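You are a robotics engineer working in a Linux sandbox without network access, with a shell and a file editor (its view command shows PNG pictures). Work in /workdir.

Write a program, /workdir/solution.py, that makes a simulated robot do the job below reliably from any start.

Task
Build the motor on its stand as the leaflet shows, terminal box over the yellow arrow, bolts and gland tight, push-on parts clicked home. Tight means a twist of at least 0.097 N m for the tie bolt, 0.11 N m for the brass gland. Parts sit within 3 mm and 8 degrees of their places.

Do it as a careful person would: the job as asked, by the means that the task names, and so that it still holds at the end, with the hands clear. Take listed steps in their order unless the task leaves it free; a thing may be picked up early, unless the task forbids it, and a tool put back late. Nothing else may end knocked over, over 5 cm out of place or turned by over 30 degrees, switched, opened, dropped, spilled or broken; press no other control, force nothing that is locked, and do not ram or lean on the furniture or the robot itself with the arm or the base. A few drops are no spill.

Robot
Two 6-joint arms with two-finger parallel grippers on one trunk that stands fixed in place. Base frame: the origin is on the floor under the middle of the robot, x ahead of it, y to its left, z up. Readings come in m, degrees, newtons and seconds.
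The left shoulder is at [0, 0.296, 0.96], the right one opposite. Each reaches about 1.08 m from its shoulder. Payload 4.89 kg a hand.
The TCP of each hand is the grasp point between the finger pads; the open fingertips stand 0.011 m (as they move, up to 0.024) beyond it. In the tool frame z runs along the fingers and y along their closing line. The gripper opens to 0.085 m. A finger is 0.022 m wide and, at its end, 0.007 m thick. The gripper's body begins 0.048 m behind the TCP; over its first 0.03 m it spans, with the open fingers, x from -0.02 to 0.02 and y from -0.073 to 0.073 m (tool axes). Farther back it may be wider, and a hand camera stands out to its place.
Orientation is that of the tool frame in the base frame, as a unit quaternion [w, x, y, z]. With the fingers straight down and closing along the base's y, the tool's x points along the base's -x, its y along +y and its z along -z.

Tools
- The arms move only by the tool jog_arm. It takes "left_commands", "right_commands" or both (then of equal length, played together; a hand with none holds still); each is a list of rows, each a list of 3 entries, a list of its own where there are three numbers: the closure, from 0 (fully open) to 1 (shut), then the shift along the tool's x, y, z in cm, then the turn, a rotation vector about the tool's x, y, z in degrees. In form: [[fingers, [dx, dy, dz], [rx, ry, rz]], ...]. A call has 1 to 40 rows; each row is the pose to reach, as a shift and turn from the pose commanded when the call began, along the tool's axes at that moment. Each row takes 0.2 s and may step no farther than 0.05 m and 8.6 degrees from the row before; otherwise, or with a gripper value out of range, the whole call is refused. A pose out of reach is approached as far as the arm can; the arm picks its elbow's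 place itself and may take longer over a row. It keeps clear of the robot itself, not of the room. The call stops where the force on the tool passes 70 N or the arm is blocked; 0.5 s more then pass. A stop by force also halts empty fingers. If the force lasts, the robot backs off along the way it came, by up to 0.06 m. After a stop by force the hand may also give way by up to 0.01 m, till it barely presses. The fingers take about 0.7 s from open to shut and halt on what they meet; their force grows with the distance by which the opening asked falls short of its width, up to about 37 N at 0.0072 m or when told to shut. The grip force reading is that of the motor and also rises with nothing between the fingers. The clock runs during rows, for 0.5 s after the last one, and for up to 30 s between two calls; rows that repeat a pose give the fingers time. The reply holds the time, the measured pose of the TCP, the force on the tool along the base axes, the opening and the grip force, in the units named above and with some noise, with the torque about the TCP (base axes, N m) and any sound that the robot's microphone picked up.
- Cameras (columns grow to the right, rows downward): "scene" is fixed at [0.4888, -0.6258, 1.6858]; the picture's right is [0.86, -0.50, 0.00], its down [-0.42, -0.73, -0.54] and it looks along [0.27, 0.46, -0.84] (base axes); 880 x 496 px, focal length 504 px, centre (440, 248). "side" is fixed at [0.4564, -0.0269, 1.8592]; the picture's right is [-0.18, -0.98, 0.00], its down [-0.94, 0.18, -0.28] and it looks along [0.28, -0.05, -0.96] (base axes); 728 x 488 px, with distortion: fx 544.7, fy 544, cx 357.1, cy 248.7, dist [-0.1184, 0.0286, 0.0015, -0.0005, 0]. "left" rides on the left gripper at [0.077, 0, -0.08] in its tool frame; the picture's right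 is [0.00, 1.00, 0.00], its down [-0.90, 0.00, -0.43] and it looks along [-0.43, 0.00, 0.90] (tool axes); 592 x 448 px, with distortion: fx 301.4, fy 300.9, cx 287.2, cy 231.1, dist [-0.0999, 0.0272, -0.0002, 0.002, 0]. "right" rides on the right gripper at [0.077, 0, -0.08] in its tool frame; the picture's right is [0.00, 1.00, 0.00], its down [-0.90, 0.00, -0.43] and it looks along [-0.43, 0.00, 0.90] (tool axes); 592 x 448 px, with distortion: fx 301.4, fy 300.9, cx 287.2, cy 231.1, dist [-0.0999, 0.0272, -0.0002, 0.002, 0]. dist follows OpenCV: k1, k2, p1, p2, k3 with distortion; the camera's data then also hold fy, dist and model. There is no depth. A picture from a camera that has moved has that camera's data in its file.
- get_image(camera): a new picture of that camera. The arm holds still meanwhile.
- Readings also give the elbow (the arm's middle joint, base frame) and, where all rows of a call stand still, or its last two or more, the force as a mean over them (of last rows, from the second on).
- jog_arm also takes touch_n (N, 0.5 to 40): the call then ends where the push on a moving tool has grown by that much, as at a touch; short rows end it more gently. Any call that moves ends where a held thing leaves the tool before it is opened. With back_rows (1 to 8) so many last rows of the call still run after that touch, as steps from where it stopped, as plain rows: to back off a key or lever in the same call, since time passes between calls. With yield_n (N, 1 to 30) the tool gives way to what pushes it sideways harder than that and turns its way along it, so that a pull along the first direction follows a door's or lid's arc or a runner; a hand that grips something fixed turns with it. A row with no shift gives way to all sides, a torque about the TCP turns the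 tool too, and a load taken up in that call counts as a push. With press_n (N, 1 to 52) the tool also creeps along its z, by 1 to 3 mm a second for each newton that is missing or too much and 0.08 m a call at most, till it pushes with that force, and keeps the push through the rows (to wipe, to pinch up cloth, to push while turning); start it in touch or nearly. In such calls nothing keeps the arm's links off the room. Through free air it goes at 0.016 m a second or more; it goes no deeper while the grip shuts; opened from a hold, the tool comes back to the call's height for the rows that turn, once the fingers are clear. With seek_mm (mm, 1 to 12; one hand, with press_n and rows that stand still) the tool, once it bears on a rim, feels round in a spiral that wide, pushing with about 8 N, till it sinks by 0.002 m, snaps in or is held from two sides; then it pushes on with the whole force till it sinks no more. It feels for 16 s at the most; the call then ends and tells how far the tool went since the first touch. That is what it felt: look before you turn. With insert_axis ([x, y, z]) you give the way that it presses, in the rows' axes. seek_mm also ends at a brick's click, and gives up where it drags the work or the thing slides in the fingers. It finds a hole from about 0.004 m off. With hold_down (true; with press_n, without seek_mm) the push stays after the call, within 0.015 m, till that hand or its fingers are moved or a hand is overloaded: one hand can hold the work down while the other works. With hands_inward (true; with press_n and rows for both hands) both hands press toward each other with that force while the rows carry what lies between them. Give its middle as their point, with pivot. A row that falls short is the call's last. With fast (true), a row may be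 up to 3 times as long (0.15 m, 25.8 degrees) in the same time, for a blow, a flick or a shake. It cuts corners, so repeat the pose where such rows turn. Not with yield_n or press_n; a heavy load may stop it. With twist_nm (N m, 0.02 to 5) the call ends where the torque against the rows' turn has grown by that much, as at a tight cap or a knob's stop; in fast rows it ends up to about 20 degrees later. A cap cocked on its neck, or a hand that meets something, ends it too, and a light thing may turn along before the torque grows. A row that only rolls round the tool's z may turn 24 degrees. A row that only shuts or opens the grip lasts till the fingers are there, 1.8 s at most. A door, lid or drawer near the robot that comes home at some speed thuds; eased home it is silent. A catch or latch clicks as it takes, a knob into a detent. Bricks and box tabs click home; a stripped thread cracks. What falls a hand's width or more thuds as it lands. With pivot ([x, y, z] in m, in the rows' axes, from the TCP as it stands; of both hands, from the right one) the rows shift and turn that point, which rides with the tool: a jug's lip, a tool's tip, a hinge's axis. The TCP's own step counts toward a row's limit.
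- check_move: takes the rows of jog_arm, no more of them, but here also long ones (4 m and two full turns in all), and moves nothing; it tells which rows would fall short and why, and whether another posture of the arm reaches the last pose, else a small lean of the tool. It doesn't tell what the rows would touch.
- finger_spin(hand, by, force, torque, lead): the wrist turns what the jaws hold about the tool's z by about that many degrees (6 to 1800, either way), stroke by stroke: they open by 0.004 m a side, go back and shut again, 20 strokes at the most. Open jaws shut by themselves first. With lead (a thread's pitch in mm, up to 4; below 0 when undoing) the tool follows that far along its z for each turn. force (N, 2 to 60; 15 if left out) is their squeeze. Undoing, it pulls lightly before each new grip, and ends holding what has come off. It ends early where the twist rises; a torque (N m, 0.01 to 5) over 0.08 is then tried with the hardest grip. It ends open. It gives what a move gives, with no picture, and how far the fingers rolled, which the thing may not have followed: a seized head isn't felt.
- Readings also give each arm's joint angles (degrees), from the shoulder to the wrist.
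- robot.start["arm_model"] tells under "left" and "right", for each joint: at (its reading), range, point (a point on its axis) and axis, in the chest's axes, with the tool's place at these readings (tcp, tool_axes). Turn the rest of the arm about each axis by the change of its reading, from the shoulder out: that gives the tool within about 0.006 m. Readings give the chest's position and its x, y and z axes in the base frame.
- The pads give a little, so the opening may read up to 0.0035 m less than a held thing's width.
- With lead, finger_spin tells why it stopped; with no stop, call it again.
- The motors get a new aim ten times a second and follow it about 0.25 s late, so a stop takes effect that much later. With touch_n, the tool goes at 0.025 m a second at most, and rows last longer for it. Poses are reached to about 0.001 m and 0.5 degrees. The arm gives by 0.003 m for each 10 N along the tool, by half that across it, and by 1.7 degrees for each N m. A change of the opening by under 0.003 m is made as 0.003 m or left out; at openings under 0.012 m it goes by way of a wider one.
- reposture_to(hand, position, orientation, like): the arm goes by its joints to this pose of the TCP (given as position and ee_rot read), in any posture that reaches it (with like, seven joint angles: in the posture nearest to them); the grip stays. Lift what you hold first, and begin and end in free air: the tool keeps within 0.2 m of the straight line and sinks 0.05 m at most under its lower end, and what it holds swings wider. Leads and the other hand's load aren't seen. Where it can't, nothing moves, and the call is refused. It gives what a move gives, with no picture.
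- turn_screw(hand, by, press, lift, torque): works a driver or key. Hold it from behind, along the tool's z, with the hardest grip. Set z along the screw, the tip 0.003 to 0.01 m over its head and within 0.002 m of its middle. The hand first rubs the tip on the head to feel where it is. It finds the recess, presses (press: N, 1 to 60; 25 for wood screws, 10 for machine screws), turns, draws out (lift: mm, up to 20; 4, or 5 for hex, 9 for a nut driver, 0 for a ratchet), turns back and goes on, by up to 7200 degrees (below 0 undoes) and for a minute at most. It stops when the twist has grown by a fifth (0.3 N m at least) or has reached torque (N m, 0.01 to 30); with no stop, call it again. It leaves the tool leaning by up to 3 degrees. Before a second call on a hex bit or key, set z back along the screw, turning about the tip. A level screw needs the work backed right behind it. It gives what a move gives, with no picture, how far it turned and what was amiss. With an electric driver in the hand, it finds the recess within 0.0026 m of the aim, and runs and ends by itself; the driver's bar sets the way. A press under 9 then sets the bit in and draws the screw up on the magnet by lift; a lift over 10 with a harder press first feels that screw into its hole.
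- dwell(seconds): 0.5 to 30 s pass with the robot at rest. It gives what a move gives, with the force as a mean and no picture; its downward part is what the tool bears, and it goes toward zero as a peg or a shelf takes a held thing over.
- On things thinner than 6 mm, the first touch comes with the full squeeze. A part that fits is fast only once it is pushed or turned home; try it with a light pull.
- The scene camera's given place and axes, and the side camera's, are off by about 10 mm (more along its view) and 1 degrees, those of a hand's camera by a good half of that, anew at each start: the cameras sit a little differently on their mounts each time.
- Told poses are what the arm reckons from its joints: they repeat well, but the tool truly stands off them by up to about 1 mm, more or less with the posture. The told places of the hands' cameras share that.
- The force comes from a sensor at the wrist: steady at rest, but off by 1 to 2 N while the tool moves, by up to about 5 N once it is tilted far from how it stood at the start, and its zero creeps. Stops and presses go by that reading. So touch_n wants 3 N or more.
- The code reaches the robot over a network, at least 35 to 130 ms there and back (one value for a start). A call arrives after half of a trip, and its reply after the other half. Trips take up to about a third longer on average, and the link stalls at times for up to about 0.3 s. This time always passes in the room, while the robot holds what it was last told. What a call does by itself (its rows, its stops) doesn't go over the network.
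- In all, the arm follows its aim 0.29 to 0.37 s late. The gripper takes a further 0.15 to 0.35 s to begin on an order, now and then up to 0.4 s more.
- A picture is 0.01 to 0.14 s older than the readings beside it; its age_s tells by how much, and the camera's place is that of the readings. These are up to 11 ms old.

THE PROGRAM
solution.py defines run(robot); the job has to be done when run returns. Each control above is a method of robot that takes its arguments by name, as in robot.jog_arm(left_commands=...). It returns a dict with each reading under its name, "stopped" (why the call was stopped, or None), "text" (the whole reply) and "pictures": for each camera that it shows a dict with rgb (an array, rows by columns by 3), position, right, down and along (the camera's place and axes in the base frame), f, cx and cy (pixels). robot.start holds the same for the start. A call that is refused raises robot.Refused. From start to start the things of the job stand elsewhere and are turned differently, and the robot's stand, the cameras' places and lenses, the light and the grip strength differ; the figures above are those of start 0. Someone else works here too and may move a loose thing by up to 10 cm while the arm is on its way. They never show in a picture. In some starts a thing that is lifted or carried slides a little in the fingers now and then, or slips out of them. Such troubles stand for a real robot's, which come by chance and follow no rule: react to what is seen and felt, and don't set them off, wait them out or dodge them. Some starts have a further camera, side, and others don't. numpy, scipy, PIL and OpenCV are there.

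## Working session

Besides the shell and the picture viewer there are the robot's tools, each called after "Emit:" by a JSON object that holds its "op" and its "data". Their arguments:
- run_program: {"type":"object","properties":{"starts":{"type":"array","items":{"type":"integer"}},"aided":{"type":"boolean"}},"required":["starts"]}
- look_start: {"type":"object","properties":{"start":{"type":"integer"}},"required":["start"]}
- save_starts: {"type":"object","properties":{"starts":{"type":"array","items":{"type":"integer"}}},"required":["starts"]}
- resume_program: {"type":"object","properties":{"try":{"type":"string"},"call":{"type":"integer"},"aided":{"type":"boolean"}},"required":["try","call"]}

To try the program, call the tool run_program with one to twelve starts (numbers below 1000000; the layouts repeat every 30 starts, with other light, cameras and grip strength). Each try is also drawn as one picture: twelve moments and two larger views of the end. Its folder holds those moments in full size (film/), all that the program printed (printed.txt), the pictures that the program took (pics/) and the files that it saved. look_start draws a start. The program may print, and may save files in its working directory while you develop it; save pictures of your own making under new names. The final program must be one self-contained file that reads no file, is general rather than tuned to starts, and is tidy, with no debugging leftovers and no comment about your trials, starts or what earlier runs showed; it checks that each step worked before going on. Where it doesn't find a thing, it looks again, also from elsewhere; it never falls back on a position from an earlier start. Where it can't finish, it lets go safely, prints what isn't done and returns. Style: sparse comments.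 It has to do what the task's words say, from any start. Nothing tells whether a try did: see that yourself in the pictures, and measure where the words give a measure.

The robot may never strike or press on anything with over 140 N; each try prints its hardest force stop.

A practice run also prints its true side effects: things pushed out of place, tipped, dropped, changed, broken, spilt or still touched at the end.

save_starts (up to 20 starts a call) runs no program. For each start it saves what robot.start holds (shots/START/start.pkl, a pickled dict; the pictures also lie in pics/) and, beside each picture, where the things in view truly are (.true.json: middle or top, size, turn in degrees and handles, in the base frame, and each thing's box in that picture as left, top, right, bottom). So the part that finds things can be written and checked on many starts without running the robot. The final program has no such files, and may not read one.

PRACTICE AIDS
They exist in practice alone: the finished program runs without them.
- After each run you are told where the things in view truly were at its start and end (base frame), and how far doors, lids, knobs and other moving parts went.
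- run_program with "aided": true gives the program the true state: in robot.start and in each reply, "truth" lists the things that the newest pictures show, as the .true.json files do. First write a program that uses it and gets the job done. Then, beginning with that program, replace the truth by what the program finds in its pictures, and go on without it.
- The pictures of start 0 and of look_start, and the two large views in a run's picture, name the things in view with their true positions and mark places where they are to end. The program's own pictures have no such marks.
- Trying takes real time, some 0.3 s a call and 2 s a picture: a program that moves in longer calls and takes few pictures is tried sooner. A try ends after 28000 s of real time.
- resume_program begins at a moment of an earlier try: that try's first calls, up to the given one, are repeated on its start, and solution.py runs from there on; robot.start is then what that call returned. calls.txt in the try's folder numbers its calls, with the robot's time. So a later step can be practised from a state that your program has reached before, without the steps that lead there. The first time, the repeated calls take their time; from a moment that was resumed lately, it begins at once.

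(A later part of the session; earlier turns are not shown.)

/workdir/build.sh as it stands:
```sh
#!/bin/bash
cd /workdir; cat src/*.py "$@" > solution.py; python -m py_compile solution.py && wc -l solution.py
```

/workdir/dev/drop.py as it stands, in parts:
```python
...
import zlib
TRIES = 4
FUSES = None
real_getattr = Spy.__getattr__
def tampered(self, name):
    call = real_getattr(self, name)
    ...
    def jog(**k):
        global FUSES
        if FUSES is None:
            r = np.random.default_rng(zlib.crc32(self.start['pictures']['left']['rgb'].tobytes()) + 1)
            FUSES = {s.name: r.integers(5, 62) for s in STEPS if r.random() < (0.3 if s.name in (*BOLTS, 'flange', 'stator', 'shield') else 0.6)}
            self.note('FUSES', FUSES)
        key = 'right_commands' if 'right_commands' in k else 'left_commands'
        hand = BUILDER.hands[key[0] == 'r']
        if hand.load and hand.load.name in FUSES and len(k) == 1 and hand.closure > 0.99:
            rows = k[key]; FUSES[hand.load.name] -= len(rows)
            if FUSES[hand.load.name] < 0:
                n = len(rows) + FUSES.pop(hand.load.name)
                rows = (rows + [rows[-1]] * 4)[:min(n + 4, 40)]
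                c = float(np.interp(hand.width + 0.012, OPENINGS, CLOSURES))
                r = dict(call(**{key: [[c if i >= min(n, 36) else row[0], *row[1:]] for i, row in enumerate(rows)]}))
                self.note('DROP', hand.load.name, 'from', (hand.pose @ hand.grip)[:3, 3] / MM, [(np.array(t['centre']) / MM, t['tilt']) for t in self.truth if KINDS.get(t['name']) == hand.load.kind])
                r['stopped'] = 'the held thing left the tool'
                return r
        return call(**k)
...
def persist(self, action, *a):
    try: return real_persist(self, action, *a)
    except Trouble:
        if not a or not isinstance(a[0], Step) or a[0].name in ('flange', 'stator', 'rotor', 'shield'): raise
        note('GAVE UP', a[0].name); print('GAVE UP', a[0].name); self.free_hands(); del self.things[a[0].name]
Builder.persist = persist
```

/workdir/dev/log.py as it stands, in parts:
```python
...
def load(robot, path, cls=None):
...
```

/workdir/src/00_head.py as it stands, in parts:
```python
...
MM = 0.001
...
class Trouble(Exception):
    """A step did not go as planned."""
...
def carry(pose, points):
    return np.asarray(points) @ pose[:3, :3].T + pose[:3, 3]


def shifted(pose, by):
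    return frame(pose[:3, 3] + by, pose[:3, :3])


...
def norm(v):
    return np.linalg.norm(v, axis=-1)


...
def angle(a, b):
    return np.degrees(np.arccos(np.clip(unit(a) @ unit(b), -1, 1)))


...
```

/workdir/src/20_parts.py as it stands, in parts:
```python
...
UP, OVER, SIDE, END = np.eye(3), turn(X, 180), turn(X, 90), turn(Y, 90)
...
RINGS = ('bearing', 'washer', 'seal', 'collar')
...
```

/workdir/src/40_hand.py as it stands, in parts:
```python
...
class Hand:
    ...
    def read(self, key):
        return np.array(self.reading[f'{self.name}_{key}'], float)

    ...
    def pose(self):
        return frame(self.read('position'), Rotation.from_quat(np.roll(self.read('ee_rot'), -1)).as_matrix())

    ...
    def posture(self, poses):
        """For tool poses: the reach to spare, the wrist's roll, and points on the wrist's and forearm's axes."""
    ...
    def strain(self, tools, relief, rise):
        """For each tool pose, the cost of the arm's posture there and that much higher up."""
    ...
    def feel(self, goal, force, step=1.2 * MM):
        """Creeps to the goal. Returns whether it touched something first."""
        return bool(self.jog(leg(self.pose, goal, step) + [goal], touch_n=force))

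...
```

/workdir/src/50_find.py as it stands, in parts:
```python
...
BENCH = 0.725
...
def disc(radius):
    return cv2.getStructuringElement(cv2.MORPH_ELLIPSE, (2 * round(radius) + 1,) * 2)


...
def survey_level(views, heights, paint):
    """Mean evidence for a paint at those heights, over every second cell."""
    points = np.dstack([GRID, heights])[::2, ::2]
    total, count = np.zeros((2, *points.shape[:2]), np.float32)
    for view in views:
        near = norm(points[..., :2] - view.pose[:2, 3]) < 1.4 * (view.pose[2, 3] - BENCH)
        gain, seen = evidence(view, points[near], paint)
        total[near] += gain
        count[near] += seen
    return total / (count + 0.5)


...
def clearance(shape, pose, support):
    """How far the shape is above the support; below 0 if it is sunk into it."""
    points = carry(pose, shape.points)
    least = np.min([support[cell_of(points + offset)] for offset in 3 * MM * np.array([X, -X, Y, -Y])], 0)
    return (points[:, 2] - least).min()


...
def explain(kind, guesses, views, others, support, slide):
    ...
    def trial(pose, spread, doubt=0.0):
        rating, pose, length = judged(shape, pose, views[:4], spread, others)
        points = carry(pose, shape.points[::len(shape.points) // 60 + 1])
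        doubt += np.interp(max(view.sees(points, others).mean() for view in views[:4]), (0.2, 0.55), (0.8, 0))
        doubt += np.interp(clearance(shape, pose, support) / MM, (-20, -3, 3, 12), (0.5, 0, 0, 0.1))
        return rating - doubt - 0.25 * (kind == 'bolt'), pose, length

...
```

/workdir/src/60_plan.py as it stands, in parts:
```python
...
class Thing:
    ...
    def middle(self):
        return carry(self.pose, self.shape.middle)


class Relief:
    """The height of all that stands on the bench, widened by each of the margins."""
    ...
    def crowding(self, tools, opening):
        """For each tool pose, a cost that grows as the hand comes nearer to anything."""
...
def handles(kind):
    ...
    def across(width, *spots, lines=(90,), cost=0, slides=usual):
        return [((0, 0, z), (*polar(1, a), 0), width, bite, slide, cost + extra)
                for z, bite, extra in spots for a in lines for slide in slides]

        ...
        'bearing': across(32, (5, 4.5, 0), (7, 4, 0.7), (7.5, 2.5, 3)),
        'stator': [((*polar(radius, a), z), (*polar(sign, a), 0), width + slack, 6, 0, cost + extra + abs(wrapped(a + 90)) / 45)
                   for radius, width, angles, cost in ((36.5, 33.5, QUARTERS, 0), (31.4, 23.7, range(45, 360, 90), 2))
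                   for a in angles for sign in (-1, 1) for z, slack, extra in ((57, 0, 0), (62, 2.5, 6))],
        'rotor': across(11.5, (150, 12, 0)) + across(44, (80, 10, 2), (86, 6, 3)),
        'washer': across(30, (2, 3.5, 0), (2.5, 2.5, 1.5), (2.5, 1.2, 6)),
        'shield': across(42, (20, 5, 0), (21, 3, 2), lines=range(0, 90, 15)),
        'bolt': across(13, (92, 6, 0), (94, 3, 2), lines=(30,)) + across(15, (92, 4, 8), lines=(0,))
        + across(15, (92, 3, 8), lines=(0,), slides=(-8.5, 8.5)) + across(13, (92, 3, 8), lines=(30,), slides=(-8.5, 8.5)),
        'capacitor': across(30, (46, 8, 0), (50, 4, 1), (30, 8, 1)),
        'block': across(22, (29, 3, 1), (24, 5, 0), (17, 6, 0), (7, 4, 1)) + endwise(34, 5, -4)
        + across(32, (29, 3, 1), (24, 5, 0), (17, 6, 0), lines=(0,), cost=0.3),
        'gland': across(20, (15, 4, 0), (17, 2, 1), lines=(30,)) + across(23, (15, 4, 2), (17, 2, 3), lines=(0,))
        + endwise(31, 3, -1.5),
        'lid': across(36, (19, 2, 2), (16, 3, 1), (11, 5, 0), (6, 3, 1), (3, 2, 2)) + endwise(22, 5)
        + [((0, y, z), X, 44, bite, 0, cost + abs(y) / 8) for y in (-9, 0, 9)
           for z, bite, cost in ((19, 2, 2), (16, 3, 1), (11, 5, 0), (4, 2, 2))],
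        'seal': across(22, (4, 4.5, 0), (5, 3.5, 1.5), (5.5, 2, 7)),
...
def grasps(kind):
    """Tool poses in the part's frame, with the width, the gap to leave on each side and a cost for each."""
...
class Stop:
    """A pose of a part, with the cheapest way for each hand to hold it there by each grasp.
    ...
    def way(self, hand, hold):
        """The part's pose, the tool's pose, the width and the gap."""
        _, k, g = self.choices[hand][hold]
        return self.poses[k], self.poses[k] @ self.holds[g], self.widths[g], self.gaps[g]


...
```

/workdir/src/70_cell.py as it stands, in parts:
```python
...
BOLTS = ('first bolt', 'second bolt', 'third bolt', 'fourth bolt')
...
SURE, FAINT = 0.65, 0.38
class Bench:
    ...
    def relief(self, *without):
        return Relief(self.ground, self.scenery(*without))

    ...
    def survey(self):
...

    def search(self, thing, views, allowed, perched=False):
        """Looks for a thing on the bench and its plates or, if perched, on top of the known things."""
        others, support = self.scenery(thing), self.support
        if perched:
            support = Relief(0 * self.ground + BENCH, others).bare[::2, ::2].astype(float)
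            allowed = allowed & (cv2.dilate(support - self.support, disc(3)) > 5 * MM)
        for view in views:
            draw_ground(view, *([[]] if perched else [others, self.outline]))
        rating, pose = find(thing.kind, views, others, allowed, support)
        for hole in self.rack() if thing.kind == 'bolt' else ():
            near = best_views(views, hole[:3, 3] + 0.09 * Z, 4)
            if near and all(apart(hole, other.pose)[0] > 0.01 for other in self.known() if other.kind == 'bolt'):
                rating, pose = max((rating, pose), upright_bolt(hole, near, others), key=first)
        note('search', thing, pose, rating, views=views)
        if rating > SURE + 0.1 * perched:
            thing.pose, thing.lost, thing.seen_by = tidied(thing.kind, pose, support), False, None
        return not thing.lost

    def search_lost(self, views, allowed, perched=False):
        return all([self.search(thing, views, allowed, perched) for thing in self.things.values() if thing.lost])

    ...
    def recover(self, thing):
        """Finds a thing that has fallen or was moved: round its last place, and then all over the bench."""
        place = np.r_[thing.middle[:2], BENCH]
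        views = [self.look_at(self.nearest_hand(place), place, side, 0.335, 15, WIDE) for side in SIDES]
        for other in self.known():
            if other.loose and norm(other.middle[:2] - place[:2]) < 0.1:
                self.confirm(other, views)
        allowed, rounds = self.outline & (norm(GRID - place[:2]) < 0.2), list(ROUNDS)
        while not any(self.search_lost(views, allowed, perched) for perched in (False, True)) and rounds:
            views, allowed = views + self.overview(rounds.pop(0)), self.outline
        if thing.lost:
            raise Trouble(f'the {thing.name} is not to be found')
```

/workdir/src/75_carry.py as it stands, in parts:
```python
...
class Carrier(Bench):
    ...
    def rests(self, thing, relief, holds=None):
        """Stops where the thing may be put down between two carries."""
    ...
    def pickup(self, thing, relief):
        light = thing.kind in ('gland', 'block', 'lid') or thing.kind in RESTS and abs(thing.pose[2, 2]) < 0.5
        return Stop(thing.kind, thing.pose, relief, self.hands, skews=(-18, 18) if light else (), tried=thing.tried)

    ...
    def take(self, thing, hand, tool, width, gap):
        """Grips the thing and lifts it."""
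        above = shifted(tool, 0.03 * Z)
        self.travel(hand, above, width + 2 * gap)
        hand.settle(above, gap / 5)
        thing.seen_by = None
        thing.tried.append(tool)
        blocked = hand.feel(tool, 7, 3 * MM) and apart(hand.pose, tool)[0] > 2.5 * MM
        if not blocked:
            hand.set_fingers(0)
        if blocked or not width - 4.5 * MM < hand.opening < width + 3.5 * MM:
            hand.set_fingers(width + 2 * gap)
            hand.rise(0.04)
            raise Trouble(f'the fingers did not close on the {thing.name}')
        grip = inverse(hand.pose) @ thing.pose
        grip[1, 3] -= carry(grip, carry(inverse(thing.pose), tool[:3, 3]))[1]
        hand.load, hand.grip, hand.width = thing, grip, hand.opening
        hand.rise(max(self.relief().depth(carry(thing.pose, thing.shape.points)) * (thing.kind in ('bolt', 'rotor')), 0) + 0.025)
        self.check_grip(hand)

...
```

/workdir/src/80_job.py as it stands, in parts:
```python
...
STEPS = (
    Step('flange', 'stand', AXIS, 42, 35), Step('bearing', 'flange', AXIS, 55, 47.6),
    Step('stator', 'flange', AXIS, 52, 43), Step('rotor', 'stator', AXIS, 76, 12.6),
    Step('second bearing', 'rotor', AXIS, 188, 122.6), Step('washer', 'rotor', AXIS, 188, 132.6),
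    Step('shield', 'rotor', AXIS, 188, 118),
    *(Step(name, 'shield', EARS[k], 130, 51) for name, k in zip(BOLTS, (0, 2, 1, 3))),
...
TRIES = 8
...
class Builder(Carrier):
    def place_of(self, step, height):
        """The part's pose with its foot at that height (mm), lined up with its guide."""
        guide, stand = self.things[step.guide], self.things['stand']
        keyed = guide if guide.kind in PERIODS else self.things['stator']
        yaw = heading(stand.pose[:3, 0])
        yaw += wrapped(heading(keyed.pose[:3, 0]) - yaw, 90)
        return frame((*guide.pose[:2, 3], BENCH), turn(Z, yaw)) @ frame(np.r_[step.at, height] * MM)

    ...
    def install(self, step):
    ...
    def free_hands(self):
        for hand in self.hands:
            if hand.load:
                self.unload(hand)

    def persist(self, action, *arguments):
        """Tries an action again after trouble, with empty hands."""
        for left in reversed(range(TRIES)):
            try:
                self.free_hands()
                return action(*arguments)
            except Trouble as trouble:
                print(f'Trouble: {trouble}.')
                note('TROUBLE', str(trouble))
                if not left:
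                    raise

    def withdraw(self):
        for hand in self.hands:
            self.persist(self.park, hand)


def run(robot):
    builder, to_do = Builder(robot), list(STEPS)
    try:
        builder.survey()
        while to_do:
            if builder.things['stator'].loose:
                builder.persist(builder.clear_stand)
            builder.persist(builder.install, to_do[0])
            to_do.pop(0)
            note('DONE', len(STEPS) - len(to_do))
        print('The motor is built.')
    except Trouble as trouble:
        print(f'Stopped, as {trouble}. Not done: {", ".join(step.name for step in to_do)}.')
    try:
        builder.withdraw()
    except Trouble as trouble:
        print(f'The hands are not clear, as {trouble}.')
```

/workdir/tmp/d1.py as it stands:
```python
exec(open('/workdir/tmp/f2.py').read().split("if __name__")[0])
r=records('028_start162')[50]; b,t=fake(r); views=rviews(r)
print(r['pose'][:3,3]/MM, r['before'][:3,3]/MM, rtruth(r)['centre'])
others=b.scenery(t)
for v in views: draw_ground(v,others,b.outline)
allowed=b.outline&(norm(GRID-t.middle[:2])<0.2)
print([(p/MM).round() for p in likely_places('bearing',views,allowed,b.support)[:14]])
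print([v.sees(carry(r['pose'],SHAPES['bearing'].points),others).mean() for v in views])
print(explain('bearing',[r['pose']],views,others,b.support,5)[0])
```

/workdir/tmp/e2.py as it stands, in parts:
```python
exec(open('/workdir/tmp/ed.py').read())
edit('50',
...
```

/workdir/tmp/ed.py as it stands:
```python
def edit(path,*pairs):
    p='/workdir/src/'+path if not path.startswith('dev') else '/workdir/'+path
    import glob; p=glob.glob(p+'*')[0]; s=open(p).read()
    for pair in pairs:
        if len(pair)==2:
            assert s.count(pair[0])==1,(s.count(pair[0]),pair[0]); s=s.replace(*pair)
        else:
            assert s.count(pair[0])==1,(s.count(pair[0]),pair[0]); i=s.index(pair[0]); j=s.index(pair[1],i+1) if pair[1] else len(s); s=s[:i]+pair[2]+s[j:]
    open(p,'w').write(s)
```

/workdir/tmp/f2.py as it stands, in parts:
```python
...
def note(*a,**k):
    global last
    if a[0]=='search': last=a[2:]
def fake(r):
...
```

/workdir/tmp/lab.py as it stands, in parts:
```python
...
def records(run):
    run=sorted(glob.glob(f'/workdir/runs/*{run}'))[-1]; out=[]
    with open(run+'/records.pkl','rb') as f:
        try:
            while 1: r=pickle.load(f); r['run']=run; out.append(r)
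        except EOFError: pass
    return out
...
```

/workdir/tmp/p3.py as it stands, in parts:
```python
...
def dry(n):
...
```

```bash
cd /workdir; cat > tmp/e3.py <<'E'
exec(open('/workdir/tmp/ed.py').read())
edit('50',("    return total / (count + 0.5)","    return (total - 0.2 * (count == 0)) / (count + 0.5)"),
 ("0.25 * (kind == 'bolt')","0.2 * (kind == 'bolt')"))
E
python tmp/e3.py; python tmp/d1.py; cat tmp/f1.py
```

```text
[818.4 -94.8 734.2] [869.8  78.8 943.2] [0.818, -0.094, 0.74]
[array([820., -96.]), array([712., 104.]), array([784.,  68.]), array([784., 100.]), array([784., 132.]), array([816., 152.]), array([684.,  96.]), array([796.,  76.]), array([744., 104.]), array([768., 100.]), array([796., 108.]), array([812., 176.]), array([816.,  56.]), array([816.,  88.])]
[np.float64(0.4258720930232558), np.float64(0.6162790697674418), np.float64(0.6017441860465116)]
1.266821448205369
exec(open('tmp/lab.py').read())
def centre(kind,pose):
    return carry(pose,np.array([-0.0205,-0.023,0.04]) if kind=='stator' else SHAPES[kind].middle)
def detect(n):
    hands,views,truth=survey(n); t0=time.time()
    outline,backdrop=bench_map(views); outline&=~backdrop
    found={}; support=np.full(GRID.shape[:2],BENCH); line=f'{n}:'
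    allowed=cv2.erode(outline.astype(np.uint8),disc(2))>0
    for kind in ('tray','stand','flange','cowl','stator','shield','fan','block','lid','gland','capacitor','rotor'):
        t=time.time(); things=[(SHAPES[k.split('#')[0]],p) for k,p in found.items()]
        for v in views: draw_ground(v,things,outline)
        r,p=find(kind,views,things,allowed,support)
        if p is None: line+=f' {kind} NONE'; continue
        found[kind]=p; T=[x for x in truth if KIND[x['name']]==kind]; e=''
        if T:
            d=norm(centre(kind,p)-T[0]['centre'])/MM; dt=angle(p[:3,2],Z)-T[0]['tilt']
            if d>3 or abs(dt)>5: e=f'[d{d:.0f} t{dt:.0f}]'
        line+=f' {kind[:4]}{r:.2f}{e}'
        if kind=='block': line+=f'(s{screw_contrast(p,views):.0f})'
        if kind in('tray','stand'):
            line+=f'{p[:2,3].round(2)}' if kind=='stand' else ''
            pts=carry(inverse(p),np.dstack([GRID,0*support+BENCH+0.005])); support[SHAPES[kind].solids[0].distance(pts)<0]=BENCH+0.01
        if kind=='tray':
            for k,at in PEGS.items(): found[k.replace('second bearing','bearing#')]=p@frame(np.r_[at,22]*MM)
            for i,at in enumerate(RACK): found[f'bolt#{i}']=p@frame(np.r_[at,10]*MM)
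    print(line,f'{time.time()-t0:.0f}s',flush=True)
    pickle.dump(found,open(f'tmp/found{n}.pk','wb'))
if __name__=='__main__':
    import multiprocessing as mp
    cv2.setNumThreads(1)
    with mp.Pool(2) as P: P.map(detect,[int(a) for a in sys.argv[1:]] or STARTS,1)
```

```bash
cd /workdir; time python tmp/f1.py | python -c "
import sys,re
for l in sys.stdin:
    w=l.split(); print(w[0],*[x for x in w[1:] if '[d' in x or x.startswith('t') and x.endswith(']') or 'NONE' in x or (m:=re.match(r'[a-z]+(\d\.\d\d)',x)) and float(m[1])<0.85],end=' | ')"
```

```text
Still running in the background as job /tmp/bash_jobs.1000/1f25ed40556f (pid 8318).
```

```bash
cat /tmp/bash_jobs.1000/1f25ed40556f/stdout /tmp/bash_jobs.1000/1f25ed40556f/stderr
```

```text
0: | 1: | 2: glan0.87[d2 t8] | 3: | 4: | 5: | 7: | 6: | 8: glan0.88[d1 t-9] | 9: | 11: | 10: roto0.80[d1 t7] | 12: | 13: | 15: roto0.85[d4 t2] | 14: | 16: | 17: | 18: | 19: | 20: | 21: | 22: stat1.10[d3 t0] | 23: | 24: | 25: | 26: | 27: roto0.81 | 28: | 29: | 
real	11m6.698s
user	21m56.970s
sys	0m0.785s
```

```bash
cd /workdir; cat > tmp/p4.py <<'E'
exec(open('/workdir/tmp/f2.py').read().split("if __name__")[0])
exec('class Dry'+open('/workdir/tmp/p3.py').read().split('class Dry')[1].split('def dry(n)')[0])
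def one(f):
    _,n,i=f[:-3].split('/')[-1].split('_'); run=sorted(glob.glob(f'/workdir/runs/*_start{n}'))[-1].split('/')[-1]
    r=records(run)[int(i)]; b,t=fake(r); b.__class__=Dry; t.pose=pickle.load(open(f,'rb')); t.lost=False; b.line=f"{n} {i} {t.name} {(t.middle/MM).round()} {angle(t.pose[:3,2],Z):.0f}:"
    b.tighten=b.push_home=lambda *a:None; t0=time.time()
    try: b.install([s for s in STEPS if s.name==t.name][0])
    except Trouble as e: b.line+=f' !!{e}'
    return b.line+f' {time.time()-t0:.0f}s'
import multiprocessing as mp
files=[f'/workdir/tmp/f2_{a}.pk' for a in sys.argv[1:]]
with mp.Pool(2) as P:
    for s in P.imap(one,files): print(s,flush=True)
E
python tmp/p4.py 151_67 151_113 154_46 154_100 154_112 158_89 160_46 162_87 162_135 162_147 163_126 163_140
```

```text
151 67 fourth bolt [935. -21. 731.] 90: !!there is no way to move the fourth bolt 2s
151 113 seal [1079.  159.  729.] 0: !!there is no way to move the seal 4s
154 46 washer [806.  42. 847.] 0: !!there is no way to move the washer 2s
154 100 third bolt [930.  96. 731.] 90: third:l81/15>15R third:l45/53>37+4 6s
154 112 capacitor [847. -30. 883.] 0: capac:l2/8>8 4s
158 89 fourth bolt [649. 308. 731.] 90: fourt:l44/45>45+2 3s
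160 46 second bearing [832. 220. 850.] 9: secon:l9/1>8 3s
162 87 second bolt [985. 163. 731.] 90: secon:l44/45>45+2 3s
162 135 seal [824.  29. 746.] 90: seal:r80/45>45+7 7s
162 147 collar [838. -47. 784.] 0: colla:l7/0>0 2s
163 126 seal [820. 105. 909.] 54: seal:l13/39>15+4 6s
163 140 fan [754.   9. 738.] 180: !!there is no way to move the fan 2s
```

```bash
cd /workdir; cat > tmp/e4.py <<'E'
exec(open('/workdir/tmp/ed.py').read())
edit('60',
 ("lines=(30,), slides=(-8.5, 8.5)),","lines=(30,), slides=(-8.5, 8.5))\n        + across(5.2, (66, 2.5, 10), (40, 2, 12), lines=(0,)),"))
edit('70',
 ("    def search(self, thing, views, allowed, perched=False):","    def search(self, thing, views, allowed, perched=False, least=SURE):"),
 ("support = Relief(0 * self.ground + BENCH, others).bare[::2, ::2].astype(float)","support = cv2.dilate(Relief(0 * self.ground + BENCH, others).bare[::2, ::2].astype(float), disc(1))"),
 ("if rating > SURE + 0.1 * perched:","if rating > least + 0.1 * perched:"),
 ("    def search_lost(self, views, allowed, perched=False):\n        return all([self.search(thing, views, allowed, perched) for","    def search_lost(self, *how):\n        return all([self.search(thing, *how) for"),
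 ("self.search_lost(views, allowed, perched) for perched in (False, True)) and rounds:","self.search_lost(views, allowed, perched, SURE + 0.07 * len(rounds)) for perched in (False, True)) and rounds:"))
edit('75',
 ("        blocked = hand.feel(tool, 7, 3 * MM) and","        flat = thing.kind in RINGS and thing.pose[2, 2] > 0.95 and clearance(thing.shape, thing.pose, self.support) < 2 * MM\n        blocked = hand.feel(shifted(tool, -1 * MM * flat * Z), 7, 3 * MM) and"))
edit('80',
 ("        for left in reversed(range(TRIES)):","    def withdraw",'''        for _ in range(TRIES):
            try:
                self.free_hands()
                return action(*arguments)
            except (Trouble, ValueError, cv2.error) as trouble:
                print(f'Trouble: {trouble}.')
                note('TROUBLE', str(trouble), '' if isinstance(trouble, Trouble) else __import__('traceback').format_exc())
                reason = str(trouble)
        raise Trouble(reason)

'''),
 ("        builder.survey()\n","        builder.persist(builder.survey)\n"))
edit('dev/drop',
 ("r.integers(5, 62)","r.integers(5, 40)"),
 ("(0.3 if s.name in (*BOLTS, 'flange', 'stator', 'shield') else 0.6)","(0.3 if s.name in (*BOLTS, 'flange', 'stator', 'shield', 'cowl', 'block') else 0.6)"),
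 ("print('GAVE UP', a[0].name); self.free_hands(); del self.things[a[0].name]","sys.stdout.write(f'GAVE UP {a[0].name}\\n'); self.free_hands()\n        t = self.things[a[0].name]; t.loose = False\n        if t.lost: del self.things[a[0].name]"),
 ("TRIES = 4\n","TRIES = 4\ndef print(*a, file=None):\n    if file or not a[0].startswith('Trouble'): __import__('builtins').print(*a, file=file)\n"))
E
python tmp/e4.py; python tmp/f2.py 028 | grep -E '^(154 46|160 46|162 (50|63|147)|158 126|163 12)'; python tmp/p4.py 151_67 154_46 160_46 162_147 163_126
```

```text
154 46 washer n3 old 1.00 | 0.00 | 0.98 at [806.  42. 850.] tilt 0 err 0 5s
158 126 lid n3 old 0.68 | 0.68 at [744.  40. 754.] tilt 65 err 842 5s
160 46 second bearing n3 old 1.00 | 0.00 | 1.13 at [832. 220. 851.] tilt 9 err 1 3s
162 50 second bearing n3 old 1.27 | 1.27 at [818. -95. 740.] tilt 0 err 1 2s
162 63 washer n3 old 0.90 | 0.00 | 0.64 4s
162 147 collar n3 old 0.97 | 0.00 | 1.32 at [838. -47. 784.] tilt 0 3s
163 125 seal n3 old 0.00 | 0.00 | 0.74 5s
163 126 seal n15 old 1.00 | 0.00 | 1.20 at [820. 105. 910.] tilt 54 err 2 8s
151 67 fourth bolt [935. -21. 731.] 90: !!there is no way to move the fourth bolt 2s
154 46 washer [806.  42. 850.] 0: washe:l17/8>8+2 4s
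160 46 second bearing [832. 220. 851.] 9: secon:l8/6>15 3s
162 147 collar [838. -47. 784.] 0: colla:l7/0>0 2s
163 126 seal [820. 105. 910.] 54: seal:l13/39>15+4 4s
```

```bash
cd /workdir; cat > tmp/d2.py <<'E'
exec(open('/workdir/tmp/f2.py').read().split("if __name__")[0])
r=records('028_start151')[67]; b,t=fake(r); t.pose=pickle.load(open('/workdir/tmp/f2_151_67.pk','rb')); t.lost=False
print(t.pose[:3,3]/MM, carry(t.pose,[0,0,0.092])/MM, t.pose[:3,:2].T)
rel=b.relief(t); s=b.pickup(t,rel); print(np.sort(s.costs,1)[:,:6])
for h in range(2):
    for k in np.argsort(s.costs[h])[:4]:
        p,tool,w,g=s.way(h,k); print(h,s.costs[h,k],w,g,angle(tool[:3,2],-Z),angle(tool[:3,2],-p[:3,2]))
R=b.rests(t,rel); print(len(R),[round(x.costs.min()) if np.isfinite(x.costs.min()) else -1 for x in R])
step=[x for x in STEPS if x.name==t.name][0]
G=[Stop('bolt',b.place_of(step,hh),rel,b.hands) for hh in (51,55.5,61)]
for g in G:
    print(sorted({(round(angle(g.way(h,k)[1][:3,2],-Z)),round(g.way(h,k)[2]*1000),h) for h in range(2) for k in range(g.costs.shape[1]) if np.isfinite(g.costs[h,k])}))
E
python tmp/d2.py
```

```text
[963.9 -61.1 731.4] [910.   13.4 731.4] [[-0.8 -0.6  0. ]
 [ 0.   0.   1. ]]
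[[inf inf inf inf inf inf]
 [inf inf inf inf inf inf]]
0 inf 0.013000000000000001 0.008 90.0 0.0
0 inf 0.013000000000000001 0.008 90.0 0.0
0 inf 0.013000000000000001 0.008 90.0 0.0
0 inf 0.013000000000000001 0.008 90.0 0.0
1 inf 0.013000000000000001 0.008 90.0 0.0
1 inf 0.013000000000000001 0.008 90.0 0.0
1 inf 0.013000000000000001 0.008 90.0 0.0
1 inf 0.013000000000000001 0.008 90.0 0.0
16 [9, 8, 8, 8, 9, 8, 8, 8, 9, 8, 8, 8, 9, 8, 8, 8]
[(0, 13, 0), (0, 13, 1), (0, 15, 0), (0, 15, 1), (8, 13, 0), (8, 13, 1), (8, 15, 0), (8, 15, 1), (15, 13, 0), (15, 13, 1), (15, 15, 0), (15, 15, 1), (22, 13, 0), (22, 13, 1), (22, 15, 0), (22, 15, 1), (30, 13, 0), (30, 13, 1), (30, 15, 0), (30, 15, 1), (37, 13, 0), (37, 13, 1), (37, 15, 0), (37, 15, 1), (45, 13, 0), (45, 13, 1), (45, 15, 0), (45, 15, 1), (52, 13, 0), (52, 13, 1), (52, 15, 0), (52, 15, 1)]
[(0, 13, 0), (0, 13, 1), (0, 15, 0), (0, 15, 1), (8, 13, 0), (8, 13, 1), (8, 15, 0), (8, 15, 1), (15, 13, 0), (15, 13, 1), (15, 15, 0), (15, 15, 1), (22, 13, 0), (22, 13, 1), (22, 15, 0), (22, 15, 1), (30, 13, 0), (30, 13, 1), (30, 15, 0), (30, 15, 1), (37, 13, 0), (37, 13, 1), (37, 15, 0), (37, 15, 1), (45, 13, 0), (45, 13, 1), (45, 15, 0), (45, 15, 1), (52, 13, 0), (52, 13, 1), (52, 15, 0), (52, 15, 1)]
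[(0, 13, 0), (0, 13, 1), (0, 15, 0), (0, 15, 1), (8, 13, 0), (8, 13, 1), (8, 15, 0), (8, 15, 1), (15, 13, 0), (15, 13, 1), (15, 15, 0), (15, 15, 1), (22, 13, 0), (22, 13, 1), (22, 15, 0), (22, 15, 1), (30, 13, 0), (30, 13, 1), (30, 15, 0), (30, 15, 1), (37, 13, 0), (37, 13, 1), (37, 15, 0), (37, 15, 1), (45, 13, 0), (45, 13, 1), (45, 15, 0), (45, 15, 1), (52, 13, 0), (52, 13, 1), (52, 15, 0), (52, 15, 1)]
```

```bash
cd /workdir; python - <<'E'
exec(open('/workdir/tmp/ed.py').read())
edit('60',("across(5.2, (66, 2.5, 10), (40, 2, 12), lines=(0,)),","across(5.2, (64, 3, 10), (40, 3, 13), lines=(0,), slides=(0, -7, 7)),"))
E
python tmp/p4.py 151_67 154_100; cat >> tmp/d2.py <<'E'
holds,w,gaps,c=grasps('bolt'); T=t.pose@holds[w<0.006]; ok=angle(T[:,:3,2],-Z)<40; T=T[ok]
for tool,g in zip(T,gaps[w<0.006][ok]):
    if g==0.004: print(round(angle(tool[:3,2],-Z)),tool[:3,3]/MM,[round(h.posture(tool)[0]/MM) for h in b.hands],[h.strain(tool[None],rel,0.02) for h in b.hands],rel.crowding(tool[None],0.0052),rel.crowding(tool[None],0.013))
print({n:(x.middle/MM).round() for n,x in b.things.items() if norm(x.middle[:2]-t.middle[:2])<0.14 and x.loose})
E
python tmp/d2.py | tail -22 | grep -v '^\[(' | cut -c1-200
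```

```text
151 67 fourth bolt [935. -21. 731.] 90: !!there is no way to move the fourth bolt 3s
154 100 third bolt [930.  96. 731.] 90: third:l81/15>15R third:l45/53>37+4 9s
0 [930.5 -15.  753.6] [-47, -34] [array([inf]), array([inf])] [0.] [0.]
15 [933.8 -19.4 751. ] [-112, -50] [array([inf]), array([inf])] [inf] [inf]
30 [936.5 -23.2 747.1] [-177, -71] [array([inf]), array([inf])] [inf] [inf]
38 [932.5 -17.7 748.9] [64, -19] [array([inf]), array([inf])] [inf] [inf]
30 [934.  -19.7 750.6] [45, -19] [array([inf]), array([inf])] [inf] [inf]
15 [937.1 -24.1 752.8] [-3, -26] [array([inf]), array([inf])] [inf] [inf]
0 [940.5 -28.7 753.6] [-63, -38] [array([inf]), array([inf])] [0.] [0.]
15 [943.9 -33.4 752.8] [-128, -55] [array([inf]), array([inf])] [inf] [inf]
30 [947.  -37.7 750.6] [-194, -77] [array([inf]), array([inf])] [inf] [inf]
38 [929.3 -13.2 744.6] [68, -18] [array([inf]), array([inf])] [inf] [inf]
30 [930.4 -14.8 747.1] [50, -19] [array([inf]), array([inf])] [inf] [inf]
15 [933.2 -18.6 751. ] [3, -25] [array([inf]), array([inf])] [inf] [inf]
0 [936.4 -23.1 753.6] [-56, -36] [array([inf]), array([inf])] [0.] [0.]
15 [939.9 -27.9 754.7] [-121, -53] [array([inf]), array([inf])] [0.3] [0.3]
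30 [943.5 -32.8 754.1] [-188, -75] [array([inf]), array([inf])] [1.2] [1.2]
38 [935.7 -22.1 753.2] [60, -19] [array([inf]), array([inf])] [inf] [inf]
30 [937.5 -24.6 754.1] [40, -20] [array([inf]), array([inf])] [inf] [inf]
15 [941.1 -29.6 754.7] [-9, -27] [array([inf]), array([inf])] [0.3] [0.3]
0 [944.6 -34.4 753.6] [-69, -39] [array([inf]), array([inf])] [0.] [0.]
15 [947.8 -38.9 751. ] [-134, -57] [array([inf]), array([inf])] [inf] [inf]
30 [950.6 -42.6 747.1] [-199, -79] [array([inf]), array([inf])] [inf] [inf]
{'fourth bolt': array([935., -21., 731.])}
```

```bash
cd /workdir; python - <<'E'
exec(open('/workdir/tmp/ed.py').read())
edit('60',("across(5.2, (64, 3, 10), (40, 3, 13), lines=(0,), slides=(0, -7, 7)),","across(5.2, (64, 3, 10), lines=(0,), slides=(0, -7, 7)) + across(5.2, (64, 2, 12), lines=(12, 48)),"))
E
python tmp/p4.py 151_67 154_100; ./build.sh dev/log.py dev/drop.py
```

```text
151 67 fourth bolt [935. -21. 731.] 90: fourt:r86/12>12R fourt:r43/45>45+2 8s
154 100 third bolt [930.  96. 731.] 90: third:l81/15>15R third:l45/53>37+4 8s
2054 solution.py
```

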